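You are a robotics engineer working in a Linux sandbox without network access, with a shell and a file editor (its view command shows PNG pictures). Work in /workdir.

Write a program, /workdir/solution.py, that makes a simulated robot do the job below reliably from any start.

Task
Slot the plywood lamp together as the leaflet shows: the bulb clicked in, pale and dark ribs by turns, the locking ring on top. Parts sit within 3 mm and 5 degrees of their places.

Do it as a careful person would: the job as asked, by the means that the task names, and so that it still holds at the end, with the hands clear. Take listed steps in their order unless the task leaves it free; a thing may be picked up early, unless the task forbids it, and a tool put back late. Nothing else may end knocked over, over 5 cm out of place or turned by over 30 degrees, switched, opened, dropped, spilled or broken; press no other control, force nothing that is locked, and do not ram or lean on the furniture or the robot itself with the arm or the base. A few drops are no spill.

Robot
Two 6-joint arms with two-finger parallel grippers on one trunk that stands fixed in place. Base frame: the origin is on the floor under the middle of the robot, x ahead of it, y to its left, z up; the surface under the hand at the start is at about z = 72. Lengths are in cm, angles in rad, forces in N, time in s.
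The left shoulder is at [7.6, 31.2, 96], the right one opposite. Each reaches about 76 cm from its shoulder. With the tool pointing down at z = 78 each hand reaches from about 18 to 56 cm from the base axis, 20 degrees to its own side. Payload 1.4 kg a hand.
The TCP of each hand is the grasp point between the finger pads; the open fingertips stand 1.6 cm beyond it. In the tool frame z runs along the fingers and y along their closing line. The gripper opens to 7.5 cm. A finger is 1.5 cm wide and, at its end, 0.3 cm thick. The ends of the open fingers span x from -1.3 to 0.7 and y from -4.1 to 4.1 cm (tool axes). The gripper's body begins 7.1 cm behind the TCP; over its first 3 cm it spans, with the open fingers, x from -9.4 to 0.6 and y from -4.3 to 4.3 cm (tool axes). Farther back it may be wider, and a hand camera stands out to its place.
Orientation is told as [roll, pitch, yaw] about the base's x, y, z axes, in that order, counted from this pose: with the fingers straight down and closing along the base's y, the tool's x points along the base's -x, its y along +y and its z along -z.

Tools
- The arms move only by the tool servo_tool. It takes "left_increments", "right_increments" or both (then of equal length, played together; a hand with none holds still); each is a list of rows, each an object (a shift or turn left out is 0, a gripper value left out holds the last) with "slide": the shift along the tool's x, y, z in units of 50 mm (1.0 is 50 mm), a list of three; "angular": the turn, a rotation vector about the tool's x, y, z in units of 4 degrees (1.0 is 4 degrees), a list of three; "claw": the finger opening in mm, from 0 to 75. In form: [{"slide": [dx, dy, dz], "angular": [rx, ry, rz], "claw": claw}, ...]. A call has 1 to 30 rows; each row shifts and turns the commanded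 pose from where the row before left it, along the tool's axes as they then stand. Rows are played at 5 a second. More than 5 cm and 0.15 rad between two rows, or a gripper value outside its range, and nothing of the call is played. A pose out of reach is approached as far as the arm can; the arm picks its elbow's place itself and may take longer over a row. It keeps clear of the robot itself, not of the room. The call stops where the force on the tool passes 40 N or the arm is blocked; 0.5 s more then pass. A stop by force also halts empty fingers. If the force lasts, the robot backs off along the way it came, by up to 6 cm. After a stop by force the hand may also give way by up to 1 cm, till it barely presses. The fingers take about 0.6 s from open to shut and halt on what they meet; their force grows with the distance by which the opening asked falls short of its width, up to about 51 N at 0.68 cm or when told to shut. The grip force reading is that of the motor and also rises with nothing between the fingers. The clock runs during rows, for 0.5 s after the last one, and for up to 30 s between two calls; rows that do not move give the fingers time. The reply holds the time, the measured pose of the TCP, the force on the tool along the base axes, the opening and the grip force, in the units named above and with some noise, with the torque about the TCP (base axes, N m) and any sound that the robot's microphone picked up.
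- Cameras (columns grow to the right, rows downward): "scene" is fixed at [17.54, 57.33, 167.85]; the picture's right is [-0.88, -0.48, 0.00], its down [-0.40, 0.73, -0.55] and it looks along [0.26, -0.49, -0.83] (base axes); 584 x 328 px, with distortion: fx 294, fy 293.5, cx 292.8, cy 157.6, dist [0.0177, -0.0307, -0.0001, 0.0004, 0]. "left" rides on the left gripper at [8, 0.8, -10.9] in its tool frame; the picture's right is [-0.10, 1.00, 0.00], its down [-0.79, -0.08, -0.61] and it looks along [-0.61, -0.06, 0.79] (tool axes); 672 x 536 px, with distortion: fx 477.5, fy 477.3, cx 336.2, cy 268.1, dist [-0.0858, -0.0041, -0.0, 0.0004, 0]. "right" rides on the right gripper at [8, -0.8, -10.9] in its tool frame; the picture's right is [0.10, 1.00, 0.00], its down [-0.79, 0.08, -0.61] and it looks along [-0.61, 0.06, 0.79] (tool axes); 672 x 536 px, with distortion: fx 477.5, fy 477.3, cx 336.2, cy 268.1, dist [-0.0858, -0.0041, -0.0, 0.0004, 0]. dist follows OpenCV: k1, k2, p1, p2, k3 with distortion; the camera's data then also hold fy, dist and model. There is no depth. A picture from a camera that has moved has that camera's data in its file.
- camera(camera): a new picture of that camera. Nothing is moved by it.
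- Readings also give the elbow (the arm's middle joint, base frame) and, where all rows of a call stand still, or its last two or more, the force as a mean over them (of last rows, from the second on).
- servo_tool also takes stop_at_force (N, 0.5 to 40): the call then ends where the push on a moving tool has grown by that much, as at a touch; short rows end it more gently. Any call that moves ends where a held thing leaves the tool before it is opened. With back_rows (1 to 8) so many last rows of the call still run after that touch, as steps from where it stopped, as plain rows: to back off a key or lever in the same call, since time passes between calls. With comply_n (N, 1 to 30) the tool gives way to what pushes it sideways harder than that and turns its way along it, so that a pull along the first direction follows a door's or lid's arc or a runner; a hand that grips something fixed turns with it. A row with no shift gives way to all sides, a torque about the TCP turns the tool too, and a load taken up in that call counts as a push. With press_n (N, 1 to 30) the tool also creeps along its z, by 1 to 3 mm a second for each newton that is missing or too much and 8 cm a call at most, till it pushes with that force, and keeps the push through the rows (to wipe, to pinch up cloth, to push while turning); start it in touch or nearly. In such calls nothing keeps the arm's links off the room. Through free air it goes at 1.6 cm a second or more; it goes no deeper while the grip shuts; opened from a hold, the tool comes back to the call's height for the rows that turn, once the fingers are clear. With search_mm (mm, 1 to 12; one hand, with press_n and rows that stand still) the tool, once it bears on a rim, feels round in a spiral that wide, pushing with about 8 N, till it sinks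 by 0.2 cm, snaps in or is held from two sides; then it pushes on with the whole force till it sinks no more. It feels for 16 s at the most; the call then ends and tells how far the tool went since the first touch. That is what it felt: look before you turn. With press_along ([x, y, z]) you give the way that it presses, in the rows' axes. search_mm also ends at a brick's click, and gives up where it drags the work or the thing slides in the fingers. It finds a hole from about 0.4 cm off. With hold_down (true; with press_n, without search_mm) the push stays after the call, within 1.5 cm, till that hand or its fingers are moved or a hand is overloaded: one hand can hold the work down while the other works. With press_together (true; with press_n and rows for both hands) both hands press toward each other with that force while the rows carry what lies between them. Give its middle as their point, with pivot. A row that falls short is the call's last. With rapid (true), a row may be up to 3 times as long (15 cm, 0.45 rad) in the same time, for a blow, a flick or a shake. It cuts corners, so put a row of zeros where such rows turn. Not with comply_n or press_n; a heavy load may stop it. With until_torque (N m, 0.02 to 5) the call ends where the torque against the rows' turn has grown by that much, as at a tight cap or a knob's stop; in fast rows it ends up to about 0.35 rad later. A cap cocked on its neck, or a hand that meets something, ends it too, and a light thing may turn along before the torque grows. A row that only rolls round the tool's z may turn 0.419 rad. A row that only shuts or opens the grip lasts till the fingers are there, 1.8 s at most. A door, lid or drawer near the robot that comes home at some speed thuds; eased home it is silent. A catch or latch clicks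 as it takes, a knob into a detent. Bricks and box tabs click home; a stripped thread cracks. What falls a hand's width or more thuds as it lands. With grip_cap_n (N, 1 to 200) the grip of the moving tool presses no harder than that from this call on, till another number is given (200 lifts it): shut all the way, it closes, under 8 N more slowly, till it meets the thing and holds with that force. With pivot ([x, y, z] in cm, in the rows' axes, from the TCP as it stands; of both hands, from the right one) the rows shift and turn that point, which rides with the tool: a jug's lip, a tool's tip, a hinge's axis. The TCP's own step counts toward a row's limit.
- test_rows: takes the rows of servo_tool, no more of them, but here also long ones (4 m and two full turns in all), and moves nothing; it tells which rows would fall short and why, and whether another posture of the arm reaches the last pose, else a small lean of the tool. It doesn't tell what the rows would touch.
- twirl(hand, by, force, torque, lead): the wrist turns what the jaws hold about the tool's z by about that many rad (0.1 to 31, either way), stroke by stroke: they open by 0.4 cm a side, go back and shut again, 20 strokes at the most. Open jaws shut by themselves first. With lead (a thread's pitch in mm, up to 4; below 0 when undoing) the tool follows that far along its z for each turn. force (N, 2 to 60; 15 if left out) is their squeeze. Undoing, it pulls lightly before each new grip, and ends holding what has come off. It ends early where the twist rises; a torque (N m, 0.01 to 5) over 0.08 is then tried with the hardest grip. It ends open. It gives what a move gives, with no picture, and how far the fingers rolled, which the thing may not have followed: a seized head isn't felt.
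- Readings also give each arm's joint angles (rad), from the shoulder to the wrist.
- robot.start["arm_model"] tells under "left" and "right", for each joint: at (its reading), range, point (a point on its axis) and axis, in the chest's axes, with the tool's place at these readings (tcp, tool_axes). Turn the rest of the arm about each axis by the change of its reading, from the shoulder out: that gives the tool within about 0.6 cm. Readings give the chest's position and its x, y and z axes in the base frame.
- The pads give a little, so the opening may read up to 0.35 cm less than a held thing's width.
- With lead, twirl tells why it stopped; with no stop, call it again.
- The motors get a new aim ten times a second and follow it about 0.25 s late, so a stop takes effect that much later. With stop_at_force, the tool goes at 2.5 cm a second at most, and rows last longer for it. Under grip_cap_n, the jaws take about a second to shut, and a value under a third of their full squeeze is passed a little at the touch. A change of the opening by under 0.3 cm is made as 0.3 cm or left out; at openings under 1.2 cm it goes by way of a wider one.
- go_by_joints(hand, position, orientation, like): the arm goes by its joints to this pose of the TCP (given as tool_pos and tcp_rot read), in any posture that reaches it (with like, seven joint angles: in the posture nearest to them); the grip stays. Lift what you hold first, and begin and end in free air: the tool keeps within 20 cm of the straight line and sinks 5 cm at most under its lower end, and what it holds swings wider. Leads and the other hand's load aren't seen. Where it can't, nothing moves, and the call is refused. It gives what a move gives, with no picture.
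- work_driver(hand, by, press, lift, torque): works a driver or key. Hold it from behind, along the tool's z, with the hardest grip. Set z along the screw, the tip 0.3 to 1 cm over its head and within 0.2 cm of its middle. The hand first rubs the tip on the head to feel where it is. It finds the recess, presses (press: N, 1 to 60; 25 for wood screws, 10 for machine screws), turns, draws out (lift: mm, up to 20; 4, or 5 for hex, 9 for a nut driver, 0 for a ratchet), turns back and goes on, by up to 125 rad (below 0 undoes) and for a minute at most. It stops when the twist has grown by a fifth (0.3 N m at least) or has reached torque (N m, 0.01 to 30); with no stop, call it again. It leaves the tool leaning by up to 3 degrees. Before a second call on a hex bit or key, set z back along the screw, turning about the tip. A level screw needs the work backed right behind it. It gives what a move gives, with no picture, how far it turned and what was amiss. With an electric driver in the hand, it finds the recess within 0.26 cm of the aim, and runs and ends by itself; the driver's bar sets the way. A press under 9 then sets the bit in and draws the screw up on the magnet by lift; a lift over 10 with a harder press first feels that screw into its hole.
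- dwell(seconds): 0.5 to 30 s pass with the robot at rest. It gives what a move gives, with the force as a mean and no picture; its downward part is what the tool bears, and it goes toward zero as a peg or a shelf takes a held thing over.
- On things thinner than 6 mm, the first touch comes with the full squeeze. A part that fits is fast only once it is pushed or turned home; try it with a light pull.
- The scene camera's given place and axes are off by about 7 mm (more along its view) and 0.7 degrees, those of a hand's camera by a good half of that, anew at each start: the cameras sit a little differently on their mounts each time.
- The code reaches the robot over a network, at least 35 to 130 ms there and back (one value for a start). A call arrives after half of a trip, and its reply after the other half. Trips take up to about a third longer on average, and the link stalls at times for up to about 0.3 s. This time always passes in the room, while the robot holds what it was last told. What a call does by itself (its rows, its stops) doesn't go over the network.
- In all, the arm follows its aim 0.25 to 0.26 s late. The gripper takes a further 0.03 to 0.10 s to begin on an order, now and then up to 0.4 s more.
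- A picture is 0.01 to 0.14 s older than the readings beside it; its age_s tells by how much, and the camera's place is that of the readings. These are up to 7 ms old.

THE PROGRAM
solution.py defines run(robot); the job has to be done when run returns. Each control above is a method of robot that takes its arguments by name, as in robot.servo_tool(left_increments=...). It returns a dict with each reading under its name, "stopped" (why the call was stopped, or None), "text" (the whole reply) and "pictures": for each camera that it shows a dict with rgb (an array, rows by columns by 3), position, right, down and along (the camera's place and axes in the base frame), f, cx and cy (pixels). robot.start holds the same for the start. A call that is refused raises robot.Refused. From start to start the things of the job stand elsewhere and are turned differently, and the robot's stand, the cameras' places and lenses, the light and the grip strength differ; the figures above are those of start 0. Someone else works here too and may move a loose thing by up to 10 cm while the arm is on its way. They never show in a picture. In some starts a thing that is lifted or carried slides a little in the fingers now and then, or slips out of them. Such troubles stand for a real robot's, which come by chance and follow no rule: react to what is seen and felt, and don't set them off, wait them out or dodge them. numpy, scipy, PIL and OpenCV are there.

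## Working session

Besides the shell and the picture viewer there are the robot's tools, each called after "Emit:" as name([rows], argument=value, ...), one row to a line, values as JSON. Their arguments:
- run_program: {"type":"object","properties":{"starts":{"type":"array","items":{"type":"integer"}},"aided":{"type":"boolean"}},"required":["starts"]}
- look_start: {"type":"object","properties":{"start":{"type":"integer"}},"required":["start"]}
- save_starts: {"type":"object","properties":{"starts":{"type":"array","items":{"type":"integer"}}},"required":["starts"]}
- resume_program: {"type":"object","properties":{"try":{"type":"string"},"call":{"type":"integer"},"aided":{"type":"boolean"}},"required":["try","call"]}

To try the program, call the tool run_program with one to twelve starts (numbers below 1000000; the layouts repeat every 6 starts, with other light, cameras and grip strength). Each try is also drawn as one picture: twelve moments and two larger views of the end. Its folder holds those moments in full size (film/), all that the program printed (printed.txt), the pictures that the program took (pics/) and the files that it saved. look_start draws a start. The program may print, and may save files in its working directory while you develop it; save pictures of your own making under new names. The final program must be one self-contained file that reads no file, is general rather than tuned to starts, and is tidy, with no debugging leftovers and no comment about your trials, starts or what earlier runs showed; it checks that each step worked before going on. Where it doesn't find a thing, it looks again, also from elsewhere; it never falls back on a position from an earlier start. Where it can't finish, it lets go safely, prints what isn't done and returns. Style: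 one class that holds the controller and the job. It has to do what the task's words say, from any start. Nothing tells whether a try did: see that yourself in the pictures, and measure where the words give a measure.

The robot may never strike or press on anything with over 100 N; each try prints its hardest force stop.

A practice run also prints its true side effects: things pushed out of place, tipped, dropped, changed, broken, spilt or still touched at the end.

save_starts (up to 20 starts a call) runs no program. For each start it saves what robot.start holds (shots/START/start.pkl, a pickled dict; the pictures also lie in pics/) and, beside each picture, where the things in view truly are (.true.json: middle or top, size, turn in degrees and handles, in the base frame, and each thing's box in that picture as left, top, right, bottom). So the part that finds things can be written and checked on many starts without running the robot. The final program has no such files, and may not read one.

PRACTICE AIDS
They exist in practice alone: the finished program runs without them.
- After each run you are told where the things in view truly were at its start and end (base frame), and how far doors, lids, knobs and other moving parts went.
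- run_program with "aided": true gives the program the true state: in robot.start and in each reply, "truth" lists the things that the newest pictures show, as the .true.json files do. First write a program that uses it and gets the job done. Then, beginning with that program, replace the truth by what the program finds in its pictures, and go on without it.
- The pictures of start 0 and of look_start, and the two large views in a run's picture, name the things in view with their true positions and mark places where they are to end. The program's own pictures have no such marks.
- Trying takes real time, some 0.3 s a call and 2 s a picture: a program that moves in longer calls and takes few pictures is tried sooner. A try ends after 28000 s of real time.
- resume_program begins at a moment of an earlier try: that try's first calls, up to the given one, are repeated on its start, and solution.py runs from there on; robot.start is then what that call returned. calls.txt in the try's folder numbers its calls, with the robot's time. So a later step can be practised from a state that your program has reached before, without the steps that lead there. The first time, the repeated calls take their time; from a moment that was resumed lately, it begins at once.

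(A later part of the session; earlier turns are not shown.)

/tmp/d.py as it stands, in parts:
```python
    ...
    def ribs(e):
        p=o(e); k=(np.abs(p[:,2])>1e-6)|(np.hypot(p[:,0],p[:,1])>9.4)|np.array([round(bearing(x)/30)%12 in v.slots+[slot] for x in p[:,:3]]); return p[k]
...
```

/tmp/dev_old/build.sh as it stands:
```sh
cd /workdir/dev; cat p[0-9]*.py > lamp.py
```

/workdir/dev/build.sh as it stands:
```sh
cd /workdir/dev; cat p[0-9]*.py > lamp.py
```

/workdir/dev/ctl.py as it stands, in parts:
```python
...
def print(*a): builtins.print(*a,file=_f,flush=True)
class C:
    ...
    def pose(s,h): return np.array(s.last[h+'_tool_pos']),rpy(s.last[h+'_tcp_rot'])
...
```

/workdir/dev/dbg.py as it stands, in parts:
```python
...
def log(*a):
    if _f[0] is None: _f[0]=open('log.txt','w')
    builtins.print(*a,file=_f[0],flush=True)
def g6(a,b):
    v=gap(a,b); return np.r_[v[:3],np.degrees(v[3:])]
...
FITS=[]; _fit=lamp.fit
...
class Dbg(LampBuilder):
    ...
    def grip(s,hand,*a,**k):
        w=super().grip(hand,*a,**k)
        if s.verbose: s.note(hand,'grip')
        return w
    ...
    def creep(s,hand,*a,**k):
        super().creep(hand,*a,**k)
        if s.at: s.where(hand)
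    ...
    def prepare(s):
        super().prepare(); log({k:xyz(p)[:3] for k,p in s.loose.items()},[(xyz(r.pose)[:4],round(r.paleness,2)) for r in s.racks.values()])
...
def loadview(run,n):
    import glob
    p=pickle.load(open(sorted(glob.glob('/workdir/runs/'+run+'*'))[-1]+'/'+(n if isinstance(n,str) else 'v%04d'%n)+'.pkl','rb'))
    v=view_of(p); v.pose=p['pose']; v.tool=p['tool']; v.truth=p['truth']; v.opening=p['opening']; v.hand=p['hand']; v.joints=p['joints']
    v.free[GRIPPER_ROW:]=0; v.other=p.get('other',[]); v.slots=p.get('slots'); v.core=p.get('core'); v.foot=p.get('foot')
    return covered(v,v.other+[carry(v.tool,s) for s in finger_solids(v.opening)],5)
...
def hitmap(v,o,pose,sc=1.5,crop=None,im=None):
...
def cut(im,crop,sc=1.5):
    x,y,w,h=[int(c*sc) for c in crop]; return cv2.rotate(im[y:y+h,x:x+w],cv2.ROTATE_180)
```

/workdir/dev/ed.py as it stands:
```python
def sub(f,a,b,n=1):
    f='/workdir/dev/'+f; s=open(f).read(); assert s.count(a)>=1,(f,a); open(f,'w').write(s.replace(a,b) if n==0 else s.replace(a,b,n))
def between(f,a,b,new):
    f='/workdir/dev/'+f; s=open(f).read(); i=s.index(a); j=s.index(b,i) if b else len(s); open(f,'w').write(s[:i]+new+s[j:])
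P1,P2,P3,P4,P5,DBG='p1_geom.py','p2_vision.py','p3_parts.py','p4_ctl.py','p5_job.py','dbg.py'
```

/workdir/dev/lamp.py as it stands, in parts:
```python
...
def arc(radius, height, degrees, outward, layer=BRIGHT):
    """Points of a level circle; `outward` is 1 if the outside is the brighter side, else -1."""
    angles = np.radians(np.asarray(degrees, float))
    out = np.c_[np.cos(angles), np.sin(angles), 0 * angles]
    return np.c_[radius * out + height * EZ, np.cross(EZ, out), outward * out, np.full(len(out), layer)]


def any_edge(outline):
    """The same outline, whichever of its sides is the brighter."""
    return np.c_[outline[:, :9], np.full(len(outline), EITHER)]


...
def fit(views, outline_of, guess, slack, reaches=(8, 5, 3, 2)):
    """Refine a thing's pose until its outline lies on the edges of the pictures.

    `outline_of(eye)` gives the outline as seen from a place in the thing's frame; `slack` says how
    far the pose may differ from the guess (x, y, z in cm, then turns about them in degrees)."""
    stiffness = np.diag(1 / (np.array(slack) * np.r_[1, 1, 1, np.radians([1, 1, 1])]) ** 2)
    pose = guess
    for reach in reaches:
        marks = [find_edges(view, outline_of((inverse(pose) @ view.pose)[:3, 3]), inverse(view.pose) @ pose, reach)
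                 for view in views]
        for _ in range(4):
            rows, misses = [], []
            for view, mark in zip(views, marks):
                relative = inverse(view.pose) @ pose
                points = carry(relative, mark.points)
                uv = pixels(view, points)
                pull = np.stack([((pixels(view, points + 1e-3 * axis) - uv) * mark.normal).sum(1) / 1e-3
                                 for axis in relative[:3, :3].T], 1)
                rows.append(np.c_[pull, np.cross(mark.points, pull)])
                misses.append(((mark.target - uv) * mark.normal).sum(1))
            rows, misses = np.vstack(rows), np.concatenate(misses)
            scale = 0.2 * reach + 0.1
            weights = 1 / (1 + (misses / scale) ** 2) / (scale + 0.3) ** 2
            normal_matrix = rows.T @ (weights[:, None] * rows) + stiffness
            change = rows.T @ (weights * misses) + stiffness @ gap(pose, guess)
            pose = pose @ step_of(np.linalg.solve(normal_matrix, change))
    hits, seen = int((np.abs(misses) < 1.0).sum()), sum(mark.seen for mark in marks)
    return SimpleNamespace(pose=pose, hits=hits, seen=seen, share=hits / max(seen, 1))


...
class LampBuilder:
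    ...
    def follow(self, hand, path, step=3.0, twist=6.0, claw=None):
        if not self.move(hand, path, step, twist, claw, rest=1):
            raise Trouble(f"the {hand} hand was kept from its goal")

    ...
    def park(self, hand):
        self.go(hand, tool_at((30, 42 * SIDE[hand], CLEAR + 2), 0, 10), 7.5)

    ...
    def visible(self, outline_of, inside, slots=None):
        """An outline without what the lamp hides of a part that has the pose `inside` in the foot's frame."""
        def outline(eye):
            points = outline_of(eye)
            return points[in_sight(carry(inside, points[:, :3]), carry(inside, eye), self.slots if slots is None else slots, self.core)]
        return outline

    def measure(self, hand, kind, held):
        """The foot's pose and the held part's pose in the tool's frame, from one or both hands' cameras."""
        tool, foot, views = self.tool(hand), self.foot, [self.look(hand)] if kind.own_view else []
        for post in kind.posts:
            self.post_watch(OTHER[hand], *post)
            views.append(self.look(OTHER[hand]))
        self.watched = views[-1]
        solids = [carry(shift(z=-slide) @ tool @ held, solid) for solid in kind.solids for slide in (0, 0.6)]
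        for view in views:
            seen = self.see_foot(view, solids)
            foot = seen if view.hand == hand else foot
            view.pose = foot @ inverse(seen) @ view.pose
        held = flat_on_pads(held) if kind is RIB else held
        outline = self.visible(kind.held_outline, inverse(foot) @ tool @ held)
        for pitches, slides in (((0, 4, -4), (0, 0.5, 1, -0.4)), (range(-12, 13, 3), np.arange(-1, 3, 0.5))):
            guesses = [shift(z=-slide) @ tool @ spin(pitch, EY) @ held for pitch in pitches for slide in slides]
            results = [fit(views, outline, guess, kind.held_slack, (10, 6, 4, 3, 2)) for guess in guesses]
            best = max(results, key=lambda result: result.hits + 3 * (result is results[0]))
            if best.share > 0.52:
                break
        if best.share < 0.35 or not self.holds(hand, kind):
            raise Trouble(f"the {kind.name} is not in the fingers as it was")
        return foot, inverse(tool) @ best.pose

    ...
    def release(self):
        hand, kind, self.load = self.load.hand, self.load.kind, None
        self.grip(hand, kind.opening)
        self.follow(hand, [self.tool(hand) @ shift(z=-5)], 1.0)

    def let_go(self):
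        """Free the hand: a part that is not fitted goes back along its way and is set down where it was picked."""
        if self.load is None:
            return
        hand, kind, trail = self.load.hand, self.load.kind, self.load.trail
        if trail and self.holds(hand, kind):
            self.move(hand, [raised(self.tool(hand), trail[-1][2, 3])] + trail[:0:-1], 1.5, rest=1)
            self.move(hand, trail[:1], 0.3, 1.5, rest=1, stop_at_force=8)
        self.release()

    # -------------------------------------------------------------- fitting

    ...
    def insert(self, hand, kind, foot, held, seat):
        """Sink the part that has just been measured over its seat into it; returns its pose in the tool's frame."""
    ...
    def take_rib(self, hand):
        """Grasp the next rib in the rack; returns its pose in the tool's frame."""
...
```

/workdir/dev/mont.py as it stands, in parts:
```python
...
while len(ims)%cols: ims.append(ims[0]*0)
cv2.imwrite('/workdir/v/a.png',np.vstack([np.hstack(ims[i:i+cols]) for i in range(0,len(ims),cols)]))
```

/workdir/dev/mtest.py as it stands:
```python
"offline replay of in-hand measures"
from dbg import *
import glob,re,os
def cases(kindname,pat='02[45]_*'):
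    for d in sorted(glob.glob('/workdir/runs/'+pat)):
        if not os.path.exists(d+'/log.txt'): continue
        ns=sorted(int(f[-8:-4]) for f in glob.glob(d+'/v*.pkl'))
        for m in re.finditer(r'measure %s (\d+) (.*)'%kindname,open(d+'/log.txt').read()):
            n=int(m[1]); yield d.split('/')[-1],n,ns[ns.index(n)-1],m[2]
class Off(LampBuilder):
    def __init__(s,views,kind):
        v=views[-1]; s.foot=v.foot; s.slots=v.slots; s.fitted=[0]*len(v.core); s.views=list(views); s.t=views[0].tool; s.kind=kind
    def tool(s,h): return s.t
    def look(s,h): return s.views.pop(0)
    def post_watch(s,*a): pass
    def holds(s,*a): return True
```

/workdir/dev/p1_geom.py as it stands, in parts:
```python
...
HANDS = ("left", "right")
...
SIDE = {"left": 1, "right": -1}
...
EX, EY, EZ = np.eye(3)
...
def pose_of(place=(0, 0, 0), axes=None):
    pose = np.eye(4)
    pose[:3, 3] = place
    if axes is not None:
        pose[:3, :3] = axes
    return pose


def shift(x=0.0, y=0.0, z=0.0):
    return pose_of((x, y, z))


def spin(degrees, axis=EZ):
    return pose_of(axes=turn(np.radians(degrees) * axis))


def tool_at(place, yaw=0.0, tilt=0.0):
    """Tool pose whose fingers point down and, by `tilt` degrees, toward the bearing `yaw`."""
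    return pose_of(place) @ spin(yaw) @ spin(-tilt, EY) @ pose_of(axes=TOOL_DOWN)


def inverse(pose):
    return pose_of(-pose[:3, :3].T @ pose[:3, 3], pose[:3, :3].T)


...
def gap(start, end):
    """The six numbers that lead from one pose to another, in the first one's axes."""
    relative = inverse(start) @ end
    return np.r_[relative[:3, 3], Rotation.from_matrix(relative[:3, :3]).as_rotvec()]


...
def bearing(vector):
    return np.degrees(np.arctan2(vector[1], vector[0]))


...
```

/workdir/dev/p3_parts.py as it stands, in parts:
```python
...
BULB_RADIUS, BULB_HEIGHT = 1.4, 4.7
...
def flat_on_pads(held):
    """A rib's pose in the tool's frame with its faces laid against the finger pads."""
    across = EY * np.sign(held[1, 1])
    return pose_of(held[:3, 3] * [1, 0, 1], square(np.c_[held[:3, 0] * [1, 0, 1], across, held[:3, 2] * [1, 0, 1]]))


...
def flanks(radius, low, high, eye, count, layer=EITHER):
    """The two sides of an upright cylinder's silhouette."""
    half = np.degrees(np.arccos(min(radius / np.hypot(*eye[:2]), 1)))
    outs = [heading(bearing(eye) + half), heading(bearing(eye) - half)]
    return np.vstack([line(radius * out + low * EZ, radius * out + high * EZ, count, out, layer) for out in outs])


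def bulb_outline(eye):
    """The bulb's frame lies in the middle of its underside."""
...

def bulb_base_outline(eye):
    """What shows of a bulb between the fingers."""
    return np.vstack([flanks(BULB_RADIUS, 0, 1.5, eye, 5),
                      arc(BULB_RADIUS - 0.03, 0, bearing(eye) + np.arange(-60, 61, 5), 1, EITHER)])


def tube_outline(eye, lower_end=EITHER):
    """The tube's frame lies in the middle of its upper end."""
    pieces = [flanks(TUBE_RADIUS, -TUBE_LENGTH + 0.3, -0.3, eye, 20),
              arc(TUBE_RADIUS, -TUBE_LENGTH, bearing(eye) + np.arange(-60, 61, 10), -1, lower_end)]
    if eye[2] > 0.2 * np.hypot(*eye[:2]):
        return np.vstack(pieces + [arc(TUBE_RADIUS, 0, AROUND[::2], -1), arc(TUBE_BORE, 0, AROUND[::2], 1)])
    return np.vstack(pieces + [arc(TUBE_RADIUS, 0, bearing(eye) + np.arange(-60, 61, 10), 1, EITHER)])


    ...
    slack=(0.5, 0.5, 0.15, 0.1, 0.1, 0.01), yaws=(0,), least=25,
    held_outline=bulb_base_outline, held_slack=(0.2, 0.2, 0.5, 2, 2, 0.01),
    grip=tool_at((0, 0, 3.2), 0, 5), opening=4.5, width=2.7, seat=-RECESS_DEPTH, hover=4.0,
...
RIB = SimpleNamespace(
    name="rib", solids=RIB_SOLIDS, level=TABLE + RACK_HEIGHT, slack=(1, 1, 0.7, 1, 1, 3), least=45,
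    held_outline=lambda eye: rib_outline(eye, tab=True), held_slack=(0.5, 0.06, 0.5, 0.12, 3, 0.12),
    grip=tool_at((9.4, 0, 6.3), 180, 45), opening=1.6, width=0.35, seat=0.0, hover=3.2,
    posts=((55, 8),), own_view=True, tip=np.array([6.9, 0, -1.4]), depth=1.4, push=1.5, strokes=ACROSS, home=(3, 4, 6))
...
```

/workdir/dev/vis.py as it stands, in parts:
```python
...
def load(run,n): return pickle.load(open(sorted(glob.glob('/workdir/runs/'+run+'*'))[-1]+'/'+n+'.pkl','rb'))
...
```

```bash
cd /workdir/dev; python3 - <<'E'
from ed import *
between(P3,'def bulb_base_outline','def tube_outline','''def held_bulb_outline(eye):
    """A bulb between the fingers, where its bright base shows against the foot."""
    return any_edge(np.vstack([bulb_outline(eye), flanks(BULB_RADIUS, 0, 1.5, eye, 5),
                               arc(BULB_RADIUS - 0.03, 0, bearing(eye) + np.arange(-60, 61, 5), 1)]))


''')
sub(P3,'held_outline=bulb_base_outline, held_slack=(0.2, 0.2, 0.5, 2, 2, 0.01)','held_outline=held_bulb_outline, held_slack=(0.2, 0.1, 0.5, 1, 2, 0.01)')
sub(P2,'return SimpleNamespace(pose=pose, hits=hits, seen=seen, share=hits / max(seen, 1))','return SimpleNamespace(pose=pose, hits=hits, seen=seen, share=hits / max(seen, 1), score=hits - 0.7 * (seen - hits))')
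sub(P5,'best = max(results, key=lambda result: result.hits + 3 * (result is results[0]))','best = max(results, key=lambda result: result.score + 4 * (result is results[0]))')
sub(P5,'''        self.release()
        if np.linalg.norm(self.inspect''','''        self.release()
        self.park(hand)
        if np.linalg.norm(self.inspect''')
E
sh build.sh; grep -n "measure rib" ../runs/025_start8/log.txt | sed -n 17,24p | cut -c1-250; grep -h "measure rib" ../runs/02[45]*/log.txt | sed 's/.*\] \([0-9]*\) \(0\.[0-9]*\|1.0\) in foot.*/\2/' | sort | uniq -c | tr '\n' ' '
```

```text
227:   measure rib 431 [-0.04  0.02 -0.01 -0.02  0.05  0.03] 139 0.75 in foot [ 0.18  0.05  2.4  -0.54 -0.1   0.27] ('TRUE', [37.2, 1.0, 84.8], 156.0, 1)
237:   measure rib 442 [ 0.05 -0.02  0.05  0.04 -0.01  0.01] 120 0.85 in foot [ 0.    0.01  0.04 -0.2   0.32  0.21] ('TRUE', [37.4, 1.0, 82.5], 156.0, 0)
249:   measure rib 467 [-0.04 -0.01 -0.08  0.01  0.37 -0.08] 113 0.75 in foot [ 2.63 -0.91  2.78  0.17  0.18  0.59] ('TRUE', [33.9, -2.8, 85.3], -149.0, 0)
251:   measure rib 473 [ 0.02  0.01 -0.09 -0.03  0.03  0.04] 75 0.62 in foot [ 0.23  0.11  2.23  0.95 -0.15 -0.06] ('TRUE', [36.5, -2.4, 84.8], -150.0, 1)
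261:   measure rib 484 [ 0.02  0.08 -1.98  0.11 -2.24 -0.02] 53 0.54 in foot [ 0.06  0.04 -1.89  0.66 -1.98  0.45] ('TRUE', [36.6, -2.3, 82.5], -150.0, 0)
274:   measure rib 510 [ 0.05 -0.04 -0.14  0.09 -0.25 -0.35] 120 0.74 in foot [ 3.14 -0.61  3.02  0.25 -0.96  0.38] ('TRUE', [34.0, -6.4, 85.5], -149.0, 1)
276:   measure rib 516 [-0.05 -0.    0.08 -0.02  0.15  0.03] 79 0.65 in foot [-0.    0.1   2.61  0.58  0.56 -0.28] ('TRUE', [36.9, -5.4, 85.0], -150.0, 1)
286:   measure rib 527 [ 0.08  0.03  0.1   0.   -0.01  0.02] 55 0.68 in foot [0.05 0.04 0.11 0.41 0.23 0.23] ('TRUE', [36.9, -5.4, 82.5], -149.0, 1)
      1 0.47       1 0.53       1 0.54       1 0.6       4 0.61       2 0.62       4 0.63       7 0.64      10 0.65      11 0.66      10 0.67      15 0.68      11 0.69      23 0.7      16 0.71      16 0.72      12 0.73      18 0.74      15 0.75      10 0.76      17 0.77       6 0.78       4 0.79       6 0.8       5 0.82       2 0.83       2 0.84       2 0.85 
```

```bash
cd /workdir/dev; cat > /tmp/ribtest.py <<'E'
import sys; sys.path.insert(0,'/workdir/dev')
from mtest import *
num=lambda t:np.array([float(x) for x in re.findall(r'-?\d+\.?\d*',t)])
last=(None,-99); rows=[]
for run,n,m,txt in cases('rib',sys.argv[1]):
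    vs=[loadview(run,m),loadview(run,n)]; c=Off(vs,RIB)
    if last[0]!=run or len(c.slots)!=last[1]: held=inverse(RIB.grip)
    last=(run,len(c.slots))
    try:
        foot,h=c.measure(vs[0].hand,RIB,held); pose=c.t@h; r=min(FITS[-100:],key=lambda r: np.abs(r.pose-pose).max())
        p=inverse(foot)@pose; p=spin(-30*round(bearing(p[:2,0])/30))@p; inf=g6(pose_of(RIB.tip),p@pose_of(RIB.tip))
        old=num(txt.split('in foot')[1].split(']')[0]); d=inf-old
        if np.abs(d[:3]).max()>.12 or r.share<.6: print(run,n,len(c.slots),g6(held,h),r.hits,round(r.share,2),inf,'old',old,txt.split('TRUE')[-1])
        held=h; rows.append(np.r_[d,r.share])
    except Exception as e: print(run,n,e)
rows=np.array(rows); print(len(rows),np.median(np.abs(rows),axis=0))
E
(python3 /tmp/ribtest.py '024_*' > /tmp/r1.txt &  python3 /tmp/ribtest.py '025_*' > /tmp/r2.txt; wait); cat /tmp/r1.txt /tmp/r2.txt
```

```text
024_start3 473 6 [ 0.04 -0.01  0.04 -0.02 -0.16  0.03] 56 0.71 [ 0.09 -0.01  0.16  0.18  0.25  0.31] old [-0.05 -0.01 -0.17  0.19  0.62  0.35] ', [36.6, -7.2, 82.5], -150.0, 0)
024_start3 600 9 [-0.07  0.01 -0.53  0.04  0.3   0.02] 75 0.63 [-0.    0.04  1.85  0.19  0.48  0.1 ] old [0.1  0.03 2.37 0.1  0.12 0.18] ', [36.8, -5.8, 84.9], -152.0, 0)
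024_start5 655 11 [-0.03 -0.01  0.24 -0.03  0.25  0.03] 53 0.77 [-0.05  0.02  0.08  1.1   0.6  -0.14] old [-0.18  0.02 -0.23  1.06  1.35 -0.12] ', [37.8, -6.2, 82.5], -152.0, 1)
115 [0.   0.   0.   0.04 0.01 0.04 0.73]
025_start11 446 6 [ 0.03  0.    0.01  0.03 -0.14 -0.  ] 82 0.67 [ 0.31  0.01  2.36  0.3  -0.13 -0.2 ] old [ 0.26  0.02  1.99  0.37  0.04 -0.15] ', [37.1, -0.7, 84.9], -153.0, 0)
025_start11 659 11 [ 1.03  0.03  0.21  0.08 -6.36 -0.04] 73 0.52 [ 5.48  0.05  2.69  1.69 -9.29 -0.03] old [ 5.53  0.04  2.94  1.64 -9.56  0.03] ', [34.6, -7.8, 85.2], -153.0, 10)
025_start11 662 11 [ 0.13 -0.01  0.09 -0.13  0.03  0.08] 57 0.47 [ 4.7   0.18  2.07  3.32 -3.06  1.14] old [ 4.67  0.16  2.    3.34 -3.    1.38] ', [34.4, -7.8, 84.5], -150.0, 5)
025_start11 687 11 [-1.35 -0.01 -0.57  0.04  1.91  0.03] 97 0.55 [  6.27   0.31   0.72   1.88 -10.66   0.37] old [  6.26   0.32   0.63   1.99 -10.54   0.36] ', [34.2, -8.3, 83.1], -152.0, 11)
025_start7 618 9 [ 0.14  0.01  0.68 -0.07  3.03  0.03] 53 0.74 [ 0.11  0.02  0.26 -0.17  2.7  -0.47] old [ 0.08  0.01 -0.02 -0.03 -0.59 -0.52] ', [38.9, -5.7, 82.5], -149.0, 1)
025_start8 484 6 [ 0.04  0.    0.16  0.05 -0.2  -0.  ] 49 0.67 [ 0.03 -0.    0.12  0.45  0.01  0.38] old [ 0.06  0.04 -1.89  0.66 -1.98  0.45] ', [36.6, -2.3, 82.5], -150.0, 0)
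025_start8 527 7 [ 0.18 -0.    0.8  -0.07  3.19  0.06] 49 0.74 [0.09 0.05 0.36 0.34 3.43 0.26] old [0.05 0.04 0.11 0.41 0.23 0.23] ', [36.9, -5.4, 82.5], -149.0, 1)
025_start8 570 8 [ 0.04 -0.    0.15 -0.02 -0.29  0.01] 55 0.71 [0.03 0.   0.13 0.11 0.01 0.08] old [-0.13  0.01 -0.25  0.2   0.61  0.07] ', [37.1, -7.2, 82.5], -151.0, 0)
025_start8 697 11 [ 0.07 -0.    0.24 -0.04  0.3   0.02] 53 0.71 [ 0.04  0.04  0.17  0.31  0.86 -0.04] old [-0.1   0.04 -0.06  0.42  1.33 -0.06] ', [37.1, -7.3, 82.5], -153.0, 1)
117 [0.   0.   0.   0.05 0.01 0.05 0.71]
```

```bash
cd /workdir/dev; cat > /tmp/ribc.py <<'E'
import sys; sys.path.insert(0,'/workdir/dev')
from mtest import *
import pickle
num=lambda t:np.array([float(x) for x in re.findall(r'-?\d+\.?\d*',t)])
last=(None,-99); out=[]
for run,n,m,txt in cases('rib',sys.argv[1]):
    vs=[loadview(run,m),loadview(run,n)]; c=Off(vs,RIB)
    if last[0]!=run or len(c.slots)!=last[1]: held=inverse(RIB.grip); k=0
    last=(run,len(c.slots)); k+=1
    try:
        del FITS[:]
        foot,h=c.measure(vs[0].hand,RIB,held)
        cands=[r for r in FITS if np.linalg.norm((r.pose-c.t@held)[:3,3])<4 and np.abs(r.pose[:3,:3]-(c.t@held)[:3,:3]).max()<.3][-12:]
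        rows=[]
        for r in cands:
            p=inverse(foot)@r.pose; p=spin(-30*round(bearing(p[:2,0])/30))@p; inf=g6(pose_of(RIB.tip),p@pose_of(RIB.tip))
            at=pose_of((9.4,0,6.3))
            rows.append(np.r_[r.hits,r.seen,g6(c.t@held@at,r.pose@at),inf])
        tz=num(txt.split('TRUE')[-1])[2]-82.45 if 'TRUE' in txt else np.nan
        rows=np.array(rows); out.append((run,n,k,tz,rows))
        best=np.argmin(np.abs(rows[:,10]-tz)*40-rows[:,0]) if tz==tz else 0
        held=inverse(c.t)@cands[best].pose
    except Exception as e: print(run,n,e)
pickle.dump(out,open(sys.argv[2],'wb'))
E
(python3 /tmp/ribc.py '024_*' /tmp/c1.pkl &  python3 /tmp/ribc.py '025_*' /tmp/c2.pkl; wait)
python3 - <<'E'
import pickle,numpy as np
np.set_printoptions(precision=2,suppress=True,linewidth=220)
C=pickle.load(open('/tmp/c1.pkl','rb'))+pickle.load(open('/tmp/c2.pkl','rb'))
C=[c for c in C if not (c[0]=='025_start11' and c[1]>650)]
for lam in (0,.3,.5,.7):
  for a in (0,8,15,25):
    for b in (0,1,2.5):
      bad=[]
      for run,n,k,tz,r in C:
        s=r[:,0]-lam*(r[:,1]-r[:,0])-a*np.minimum(np.linalg.norm(r[:,2:5],axis=1),.6)-b*np.abs(r[:,6])
        i=s.argmax(); 
        if abs(r[i,10]-tz)>.27 or abs(r[i,6])>2: bad.append((run[-3:],n))
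      print(lam,a,b,len(bad),bad[:6])
E
```

```text
025_start8 442 the rib is not in the fingers as it was
0 0 0 14 [('rt3', 524), ('rt3', 600), ('rt3', 611), ('rt4', 466), ('rt5', 475), ('rt5', 596)]
0 0 1 13 [('rt3', 524), ('rt3', 600), ('rt3', 611), ('rt4', 466), ('rt5', 475), ('rt5', 596)]
0 0 2.5 13 [('rt3', 524), ('rt3', 600), ('rt3', 611), ('rt4', 466), ('rt5', 475), ('rt5', 596)]
0 8 0 10 [('rt3', 524), ('rt4', 466), ('rt5', 475), ('rt5', 596), ('t11', 446), ('rt7', 618)]
0 8 1 10 [('rt3', 524), ('rt4', 466), ('rt5', 475), ('rt5', 596), ('t11', 446), ('rt7', 618)]
0 8 2.5 8 [('rt4', 466), ('rt5', 596), ('t11', 446), ('rt7', 618), ('rt8', 425), ('rt8', 431)]
0 15 0 8 [('rt3', 524), ('rt5', 596), ('t11', 446), ('rt7', 618), ('rt8', 425), ('rt8', 431)]
0 15 1 7 [('rt5', 596), ('t11', 446), ('rt7', 618), ('rt8', 425), ('rt8', 431), ('rt8', 570)]
0 15 2.5 7 [('rt5', 596), ('t11', 446), ('rt7', 618), ('rt8', 425), ('rt8', 431), ('rt8', 570)]
0 25 0 7 [('rt5', 596), ('rt7', 522), ('rt7', 618), ('rt8', 425), ('rt8', 431), ('rt8', 570)]
0 25 1 6 [('rt5', 596), ('rt7', 618), ('rt8', 425), ('rt8', 431), ('rt8', 570), ('rt8', 654)]
0 25 2.5 6 [('rt5', 596), ('rt7', 618), ('rt8', 425), ('rt8', 431), ('rt8', 570), ('rt8', 654)]
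0.3 0 0 13 [('rt3', 524), ('rt3', 600), ('rt4', 466), ('rt5', 475), ('rt5', 596), ('t11', 446)]
0.3 0 1 11 [('rt3', 524), ('rt3', 600), ('rt4', 466), ('rt5', 475), ('rt5', 596), ('t11', 446)]
0.3 0 2.5 9 [('rt3', 600), ('rt4', 466), ('rt5', 475), ('rt5', 596), ('t11', 446), ('rt7', 618)]
0.3 8 0 8 [('rt4', 466), ('rt5', 596), ('t11', 446), ('rt7', 618), ('rt8', 425), ('rt8', 431)]
0.3 8 1 7 [('rt4', 466), ('rt5', 596), ('t11', 446), ('rt7', 618), ('rt8', 425), ('rt8', 431)]
0.3 8 2.5 7 [('rt4', 466), ('rt5', 596), ('t11', 446), ('rt7', 618), ('rt8', 425), ('rt8', 431)]
0.3 15 0 7 [('rt5', 596), ('t11', 446), ('rt7', 618), ('rt8', 425), ('rt8', 431), ('rt8', 570)]
0.3 15 1 6 [('rt5', 596), ('t11', 446), ('rt7', 618), ('rt8', 425), ('rt8', 431), ('rt8', 570)]
0.3 15 2.5 6 [('rt5', 596), ('t11', 446), ('rt7', 618), ('rt8', 425), ('rt8', 431), ('rt8', 570)]
0.3 25 0 6 [('rt5', 596), ('rt7', 618), ('rt8', 425), ('rt8', 431), ('rt8', 570), ('rt8', 654)]
0.3 25 1 5 [('rt5', 596), ('rt7', 618), ('rt8', 425), ('rt8', 431), ('rt8', 570)]
0.3 25 2.5 5 [('rt5', 596), ('rt7', 618), ('rt8', 425), ('rt8', 431), ('rt8', 570)]
0.5 0 0 11 [('rt3', 600), ('rt4', 466), ('rt5', 475), ('rt5', 596), ('t11', 446), ('t11', 591)]
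0.5 0 1 10 [('rt3', 600), ('rt4', 466), ('rt5', 475), ('rt5', 596), ('t11', 446), ('t11', 634)]
0.5 0 2.5 9 [('rt3', 600), ('rt4', 466), ('rt5', 475), ('rt5', 596), ('t11', 446), ('rt7', 618)]
0.5 8 0 7 [('rt4', 466), ('rt5', 596), ('t11', 446), ('rt7', 618), ('rt8', 425), ('rt8', 431)]
0.5 8 1 7 [('rt4', 466), ('rt5', 596), ('t11', 446), ('rt7', 618), ('rt8', 425), ('rt8', 431)]
0.5 8 2.5 7 [('rt4', 466), ('rt5', 596), ('t11', 446), ('rt7', 618), ('rt8', 425), ('rt8', 431)]
0.5 15 0 6 [('rt5', 596), ('t11', 446), ('rt7', 618), ('rt8', 425), ('rt8', 431), ('rt8', 570)]
0.5 15 1 6 [('rt5', 596), ('t11', 446), ('rt7', 618), ('rt8', 425), ('rt8', 431), ('rt8', 570)]
0.5 15 2.5 6 [('rt5', 596), ('t11', 446), ('rt7', 618), ('rt8', 425), ('rt8', 431), ('rt8', 570)]
0.5 25 0 5 [('rt5', 596), ('rt7', 618), ('rt8', 425), ('rt8', 431), ('rt8', 570)]
0.5 25 1 5 [('rt5', 596), ('rt7', 618), ('rt8', 425), ('rt8', 431), ('rt8', 570)]
0.5 25 2.5 5 [('rt5', 596), ('rt7', 618), ('rt8', 425), ('rt8', 431), ('rt8', 570)]
0.7 0 0 13 [('rt3', 600), ('rt4', 466), ('rt5', 475), ('rt5', 596), ('t11', 446), ('t11', 591)]
0.7 0 1 10 [('rt3', 600), ('rt4', 466), ('rt5', 475), ('rt5', 596), ('t11', 446), ('t11', 634)]
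0.7 0 2.5 9 [('rt3', 600), ('rt4', 466), ('rt5', 475), ('rt5', 596), ('t11', 446), ('rt7', 618)]
0.7 8 0 7 [('rt4', 466), ('rt5', 596), ('t11', 446), ('rt7', 618), ('rt8', 425), ('rt8', 431)]
0.7 8 1 7 [('rt4', 466), ('rt5', 596), ('t11', 446), ('rt7', 618), ('rt8', 425), ('rt8', 431)]
0.7 8 2.5 7 [('rt4', 466), ('rt5', 596), ('t11', 446), ('rt7', 618), ('rt8', 425), ('rt8', 431)]
0.7 15 0 6 [('rt5', 596), ('t11', 446), ('rt7', 618), ('rt8', 425), ('rt8', 431), ('rt8', 570)]
0.7 15 1 6 [('rt5', 596), ('t11', 446), ('rt7', 618), ('rt8', 425), ('rt8', 431), ('rt8', 570)]
0.7 15 2.5 6 [('rt5', 596), ('t11', 446), ('rt7', 618), ('rt8', 425), ('rt8', 431), ('rt8', 570)]
0.7 25 0 5 [('rt5', 596), ('rt7', 618), ('rt8', 425), ('rt8', 431), ('rt8', 570)]
0.7 25 1 5 [('rt5', 596), ('rt7', 618), ('rt8', 425), ('rt8', 431), ('rt8', 570)]
0.7 25 2.5 5 [('rt5', 596), ('rt7', 618), ('rt8', 425), ('rt8', 431), ('rt8', 570)]
```

```bash
cd /workdir/dev; python3 - <<'E'
import pickle,numpy as np
np.set_printoptions(precision=2,suppress=True,linewidth=220)
C=pickle.load(open('/tmp/c1.pkl','rb'))+pickle.load(open('/tmp/c2.pkl','rb'))
for run,n,k,tz,r in C:
    if (run[-3:],n) in [('rt5', 596), ('rt7', 618), ('rt8', 425), ('rt8', 570),('rt3',600),('t11',446)]:
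        print(run,n,k,round(tz,2)); u=np.unique(np.round(r[:,[0,1,2,4,6,8,10]],1),axis=0); print(u[::-1][:5])
E
python3 - <<'E'
import sys; sys.path.insert(0,'/workdir/dev')
from mtest import *
ims=[]
for run,n in (('024_start5',596),('025_start7',618),('024_start3',600)):
    m=[c[2] for c in cases('rib',run) if c[1]==n][0]
    vs=[loadview(run,m),loadview(run,n)]; c=Off(vs,RIB); held=inverse(RIB.grip)
    foot,h=c.measure(vs[0].hand,RIB,held); pose=c.t@h
    o=c.visible(RIB.held_outline,inverse(foot)@pose)
    ims.append(cut(hitmap(vs[0],o,pose,1.3),(230,0,220,440),1.3)); ims.append(cut(hitmap(vs[1],o,pose,1.3),(150,0,380,440),1.3))
cv2.imwrite('/workdir/v/a.png',np.vstack([np.hstack(ims[:4]),np.hstack(ims[4:]+[0*i for i in ims[4:]])]))
E
```

```text
024_start3 600 2 2.45
[[ 76.  123.   -0.   -0.4   0.2   0.    2. ]
 [ 75.  119.   -0.   -0.6   0.3  -0.    1.9]
 [ 74.  122.    0.   -0.1  -0.1   0.1   2.4]
 [ 72.  123.    0.   -0.   -0.    0.1   2.4]
 [ 72.  122.    0.   -0.   -0.1   0.1   2.4]]
024_start5 596 1 2.35
[[113.  160.    0.   -0.6  -2.3   3.2   2.3]
 [113.  160.    0.   -0.6  -2.3   3.2   2.2]
 [ 83.  157.   -0.    0.2  -5.3   3.5   2.9]
 [ 80.  149.    0.   -2.    3.5   2.4   1.2]
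 [ 77.  145.    0.1   0.2  -3.1   3.4   3. ]]
025_start11 446 2 2.45
[[ 86.  127.   -0.   -0.3   0.    0.3   2.1]
 [ 82.  124.    0.   -0.   -0.1   0.3   2.3]
 [ 81.  125.    0.   -0.   -0.1   0.3   2.3]
 [ 80.  125.    0.   -0.   -0.1   0.3   2.3]
 [ 80.  124.    0.   -0.   -0.1   0.3   2.4]]
025_start7 618 3 0.05
[[54.  81.  -0.  -0.2 -0.   0.  -0.2]
 [53.  81.  -0.  -0.2 -0.1  0.  -0.2]
 [52.  76.   0.   0.2 -0.7  0.2  0.1]
 [51.  80.   0.2 -1.   5.9 -0.5 -0.8]
 [51.  71.   0.4 -0.1  3.5 -0.  -0. ]]
025_start8 425 1 1.85
[[ 37.  186.   -0.7   0.4  -7.9   3.2   2.9]
 [ 34.  188.   -0.7   0.6 -10.2   3.5   3.1]
 [ 33.  189.   -0.7   0.1  -9.1   3.4   2.7]
 [ 32.  201.   -0.7  -0.3  -5.5   2.9   2.3]
 [ 29.  188.   -0.7   0.1  -8.6   3.3   2.7]]
025_start8 570 3 0.05
[[56.  81.  -0.1 -0.2  0.3 -0.1 -0.3]
 [53.  81.  -0.1 -0.2  0.3 -0.1 -0.3]
 [53.  76.   0.   0.2 -0.2  0.   0.1]
 [52.  90.  -0.3 -1.1 -3.1  0.1 -1.3]
 [52.  86.  -0.2 -0.8 -3.5  0.2 -1. ]]
```

View /workdir/v/a.png

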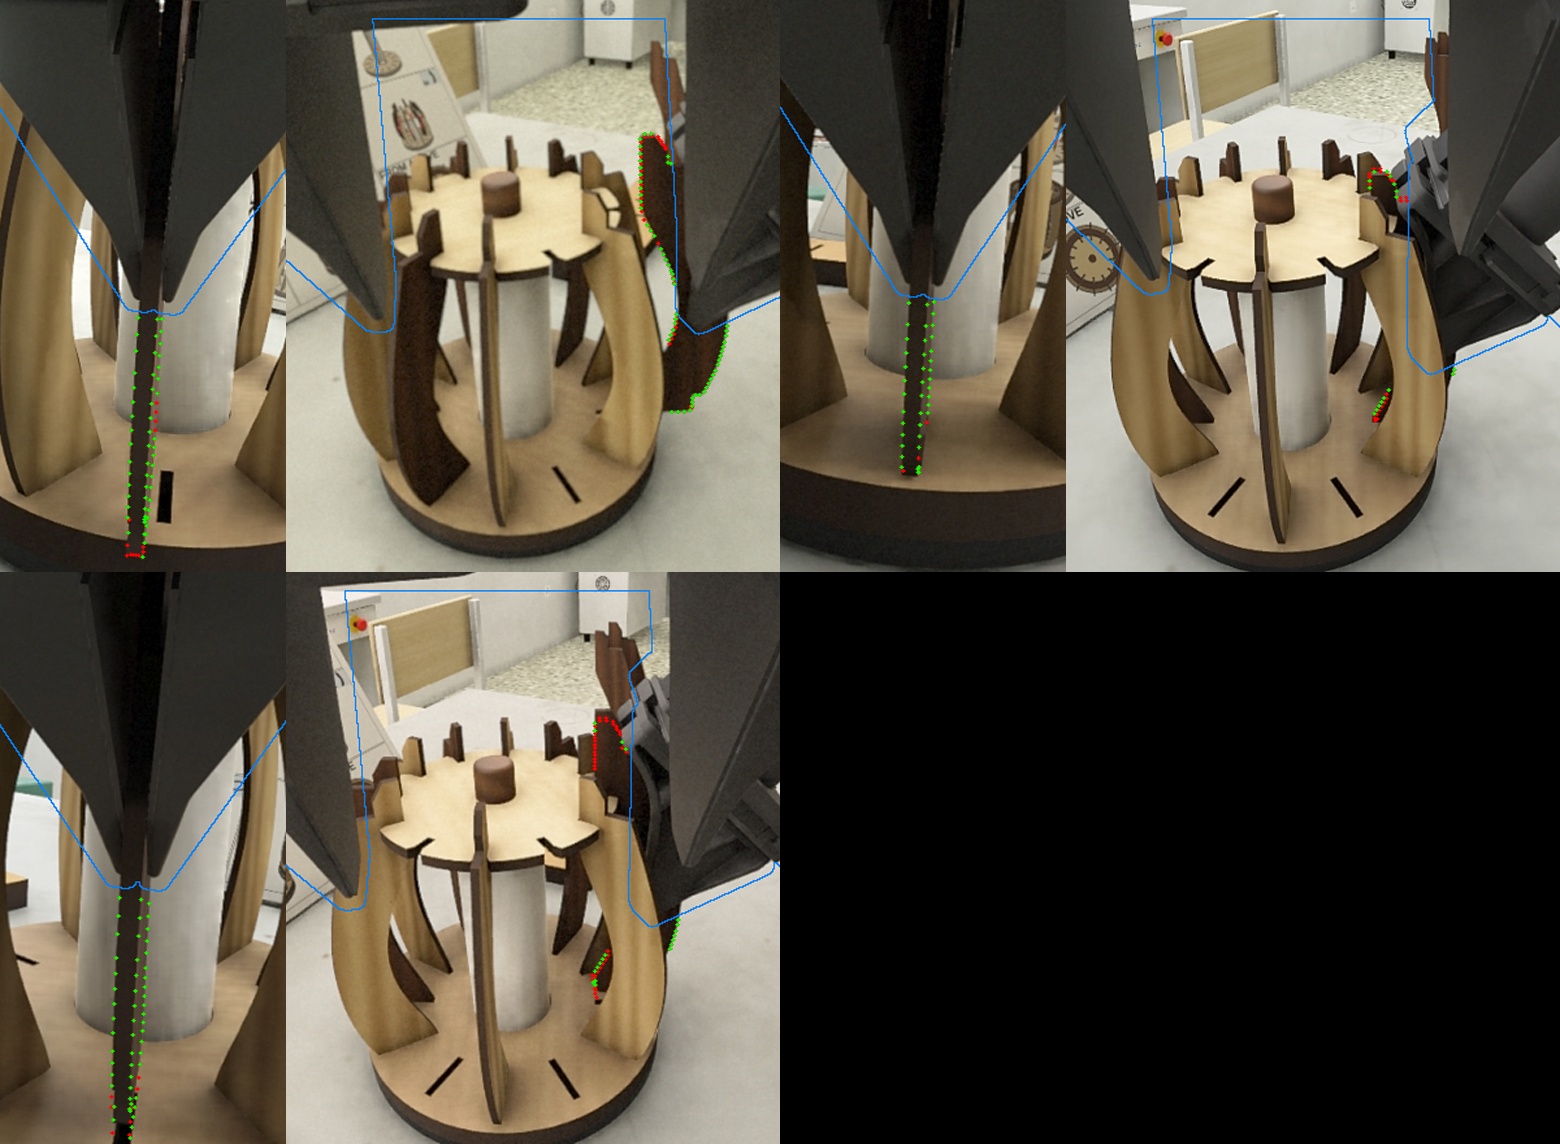

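```bash
cd /workdir/dev; python3 - <<'E'
from ed import *
sub(P2,'score=hits - 0.7 * (seen - hits))','score=hits - 0.5 * (seen - hits))')
sub(P5,'best = max(results, key=lambda result: result.score + 4 * (result is results[0]))','best = max(results, key=merit)')
sub(P5,'''from one or both hands' cameras."""
''','''from one or both hands' cameras."""
        def merit(result):
            moved = gap(tool, result.pose @ inverse(held))
            return result.score - 22 * min(np.linalg.norm(moved[:3]), 0.6) - 57 * np.linalg.norm(moved[3:])

''')
E
sh build.sh
cat > ../solution.py <<'E'
import sys; sys.path.insert(0,'/workdir/dev')
from dbg import *
def lift(c,hand,held,start,h,wig,n=8):
    about=start@held@pose_of(RIB.tip)
    c.creep(hand,[about@shift(z=h*k/n)@spin(wig*(-1)**k*(k<n))@inverse(about)@start for k in (range(1,n+1) if wig else [n])],0.4)
def run(robot):
    c=Dbg(robot); c.prepare()
    for hand in HANDS:
        rack=c.racks[hand]; sd=SIDE[hand]
        for i in range(5):
            held=c.take_rib(hand); start=c.tool(hand)
            lift(c,hand,held,start,2.2,0); v=c.look(hand); log('LIFT',hand,i,v.n); pickle.dump((rack.pose,list(rack.ribs),start,held),open('l%04d.pkl'%v.n,'wb'))
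            t=c.tool(hand); up=shift(z=3)@t; out=up@held@shift(8)@inverse(held)
            c.follow(hand,[up,out,tool_at((34,sd*(50-i),86),sd*35,35)]); c.load=None; c.grip(hand,5); rack.ribs.pop(0)
        for dyaw,dlean in ((0,0),(1.5,0),(-1.5,0),(3,0),(-3,0),(0,3),(0,-3),(2,2),(-2,-2)):
            try:
                g=RIB.grip; RIB.grip=pose_of((9.4,0,6.3))@spin(dyaw)@spin(dlean,EX)@inverse(pose_of((9.4,0,6.3)))@g
                try: held=c.take_rib(hand)
                finally: RIB.grip=g
                start=c.tool(hand); held=flat_on_pads(held)
                for wig in (0,1.2):
                    lift(c,hand,held,start,1.1,wig,4); v=c.look(hand); pickle.dump((rack.pose,list(rack.ribs),start,held),open('l%04d.pkl'%v.n,'wb'))
                    log('TRY',hand,dyaw,dlean,wig,v.n,[(x['name'],x['centre'],x.get('yaw'),x.get('tilt')) for x in c.robot.truth if 'rack' in x['name'] and x['centre'][1]*sd>0])
                    c.creep(hand,[start],0.4)
                c.release()
            except Exception as e: log('ERR',e); break
        c.park(hand)
E
```

```text
(no output)
```

Emit:
run_program(starts=[11,3], aided=true)

```text
start 11: the program ran to its end; ended at 783 s after 585 calls; force stops 0; side effects: sl pale2 on the floor; sl pale3 on the floor; sl pale4 on the floor; sl pale5 on the floor; sl dark0 on the floor; sl dark1 on the floor; picture: runs/026_start11/film.png
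truly, at the start (base frame, cm): lamp foot middle [41.2, -2.1, 73.2], turned -101.0 degrees; diffuser tube middle [59.6, -2.8, 80.0], turned -73.0 degrees; notched wheel middle [38.5, -34.1, 73.7], turned -84.0 degrees; pale rib middle [54.3, 34.9, 81.9], turned -179.0 degrees; pale rib middle [54.4, 31.3, 81.9], turned -179.0 degrees; pale rib middle [54.5, 27.7, 81.9], turned -179.0 degrees; pale rib middle [54.6, 24.1, 81.9], turned -179.0 degrees; pale rib middle [54.7, 20.5, 81.9], turned -179.0 degrees; pale rib middle [54.8, 16.9, 81.9], turned -179.0 degrees; dark rib middle [50.0, -24.3, 81.9], turned -180.0 degrees; dark rib middle [50.0, -27.9, 81.9], turned -180.0 degrees; dark rib middle [50.1, -31.5, 81.9], turned -180.0 degrees; dark rib middle [50.1, -35.1, 81.9], turned -180.0 degrees; dark rib middle [50.1, -38.7, 81.9], turned -180.0 degrees; dark rib middle [50.1, -42.3, 81.9], turned -180.0 degrees; locking ring middle [39.9, 22.3, 73.3], turned -78.0 degrees
truly, at the end (base frame, cm): lamp foot middle [41.2, -2.1, 73.2], turned -101.0 degrees; diffuser tube middle [59.6, -2.8, 80.0], turned -73.0 degrees; notched wheel middle [38.5, -34.1, 73.7], turned -84.0 degrees; pale rib middle [53.0, 34.1, 82.1], turned -178.0 degrees; pale rib middle [25.4, 44.4, 74.3], turned 8.0 degrees; pale rib middle [17.4, 34.5, 0.5], turned 170.0 degrees; dark rib middle [50.2, -42.1, 82.0], turned 180.0 degrees; locking ring middle [39.9, 22.3, 73.3], turned -78.0 degrees; lamp bulb middle [42.6, -16.9, 74.3], turned -73.0 degrees; rib block middle [51.0, -32.8, 72.9], turned -90.0 degrees; ring rest middle [39.9, 22.3, 72.5], turned -78.0 degrees; rib block middle [54.9, 25.6, 72.9], turned -88.0 degrees

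start 3: the program ran to its end; ended at 732 s after 585 calls; force stops 0; side effects: sl pale3 on the floor; sl pale4 on the floor; sl pale5 on the floor; sl dark0 on the floor; sl dark1 on the floor; sl dark2 on the floor; picture: runs/026_start3/film.png
truly, at the start (base frame, cm): lamp foot middle [39.6, -4.5, 73.2], turned -92.0 degrees; diffuser tube middle [56.6, -9.0, 80.0], turned -60.0 degrees; notched wheel middle [37.9, -30.1, 73.7], turned -91.0 degrees; pale rib middle [53.7, 33.8, 81.9], turned 175.0 degrees; pale rib middle [53.5, 30.3, 81.9], turned 175.0 degrees; pale rib middle [53.2, 26.7, 81.9], turned 175.0 degrees; pale rib middle [52.9, 23.1, 81.9], turned 175.0 degrees; pale rib middle [52.6, 19.5, 81.9], turned 175.0 degrees; pale rib middle [52.3, 15.9, 81.9], turned 175.0 degrees; dark rib middle [49.7, -20.3, 81.9], turned -175.0 degrees; dark rib middle [50.0, -23.9, 81.9], turned -175.0 degrees; dark rib middle [50.3, -27.5, 81.9], turned -175.0 degrees; dark rib middle [50.7, -31.1, 81.9], turned -175.0 degrees; dark rib middle [51.0, -34.7, 81.9], turned -175.0 degrees; dark rib middle [51.4, -38.2, 81.9], turned -175.0 degrees; locking ring middle [38.2, 24.6, 73.3], turned -91.0 degrees
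truly, at the end (base frame, cm): lamp foot middle [39.6, -4.5, 73.2], turned -92.0 degrees; diffuser tube middle [56.6, -9.0, 80.0], turned -60.0 degrees; notched wheel middle [37.9, -30.1, 73.7], turned -91.0 degrees; pale rib middle [53.5, 32.8, 82.0], turned 170.0 degrees; pale rib middle [24.5, 37.2, 72.2], turned 121.0 degrees; pale rib middle [-29.2, 27.1, 0.2], turned 126.0 degrees; dark rib middle [49.9, -38.0, 82.0], turned -176.0 degrees; locking ring middle [38.2, 24.6, 73.3], turned -91.0 degrees; lamp bulb middle [31.7, -19.0, 74.3], turned -56.0 degrees; ring rest middle [38.2, 24.6, 72.5], turned -91.0 degrees; rib block middle [50.1, -28.5, 72.9], turned -86.0 degrees; rib block middle [52.9, 24.2, 72.9], turned -100.0 degrees
```

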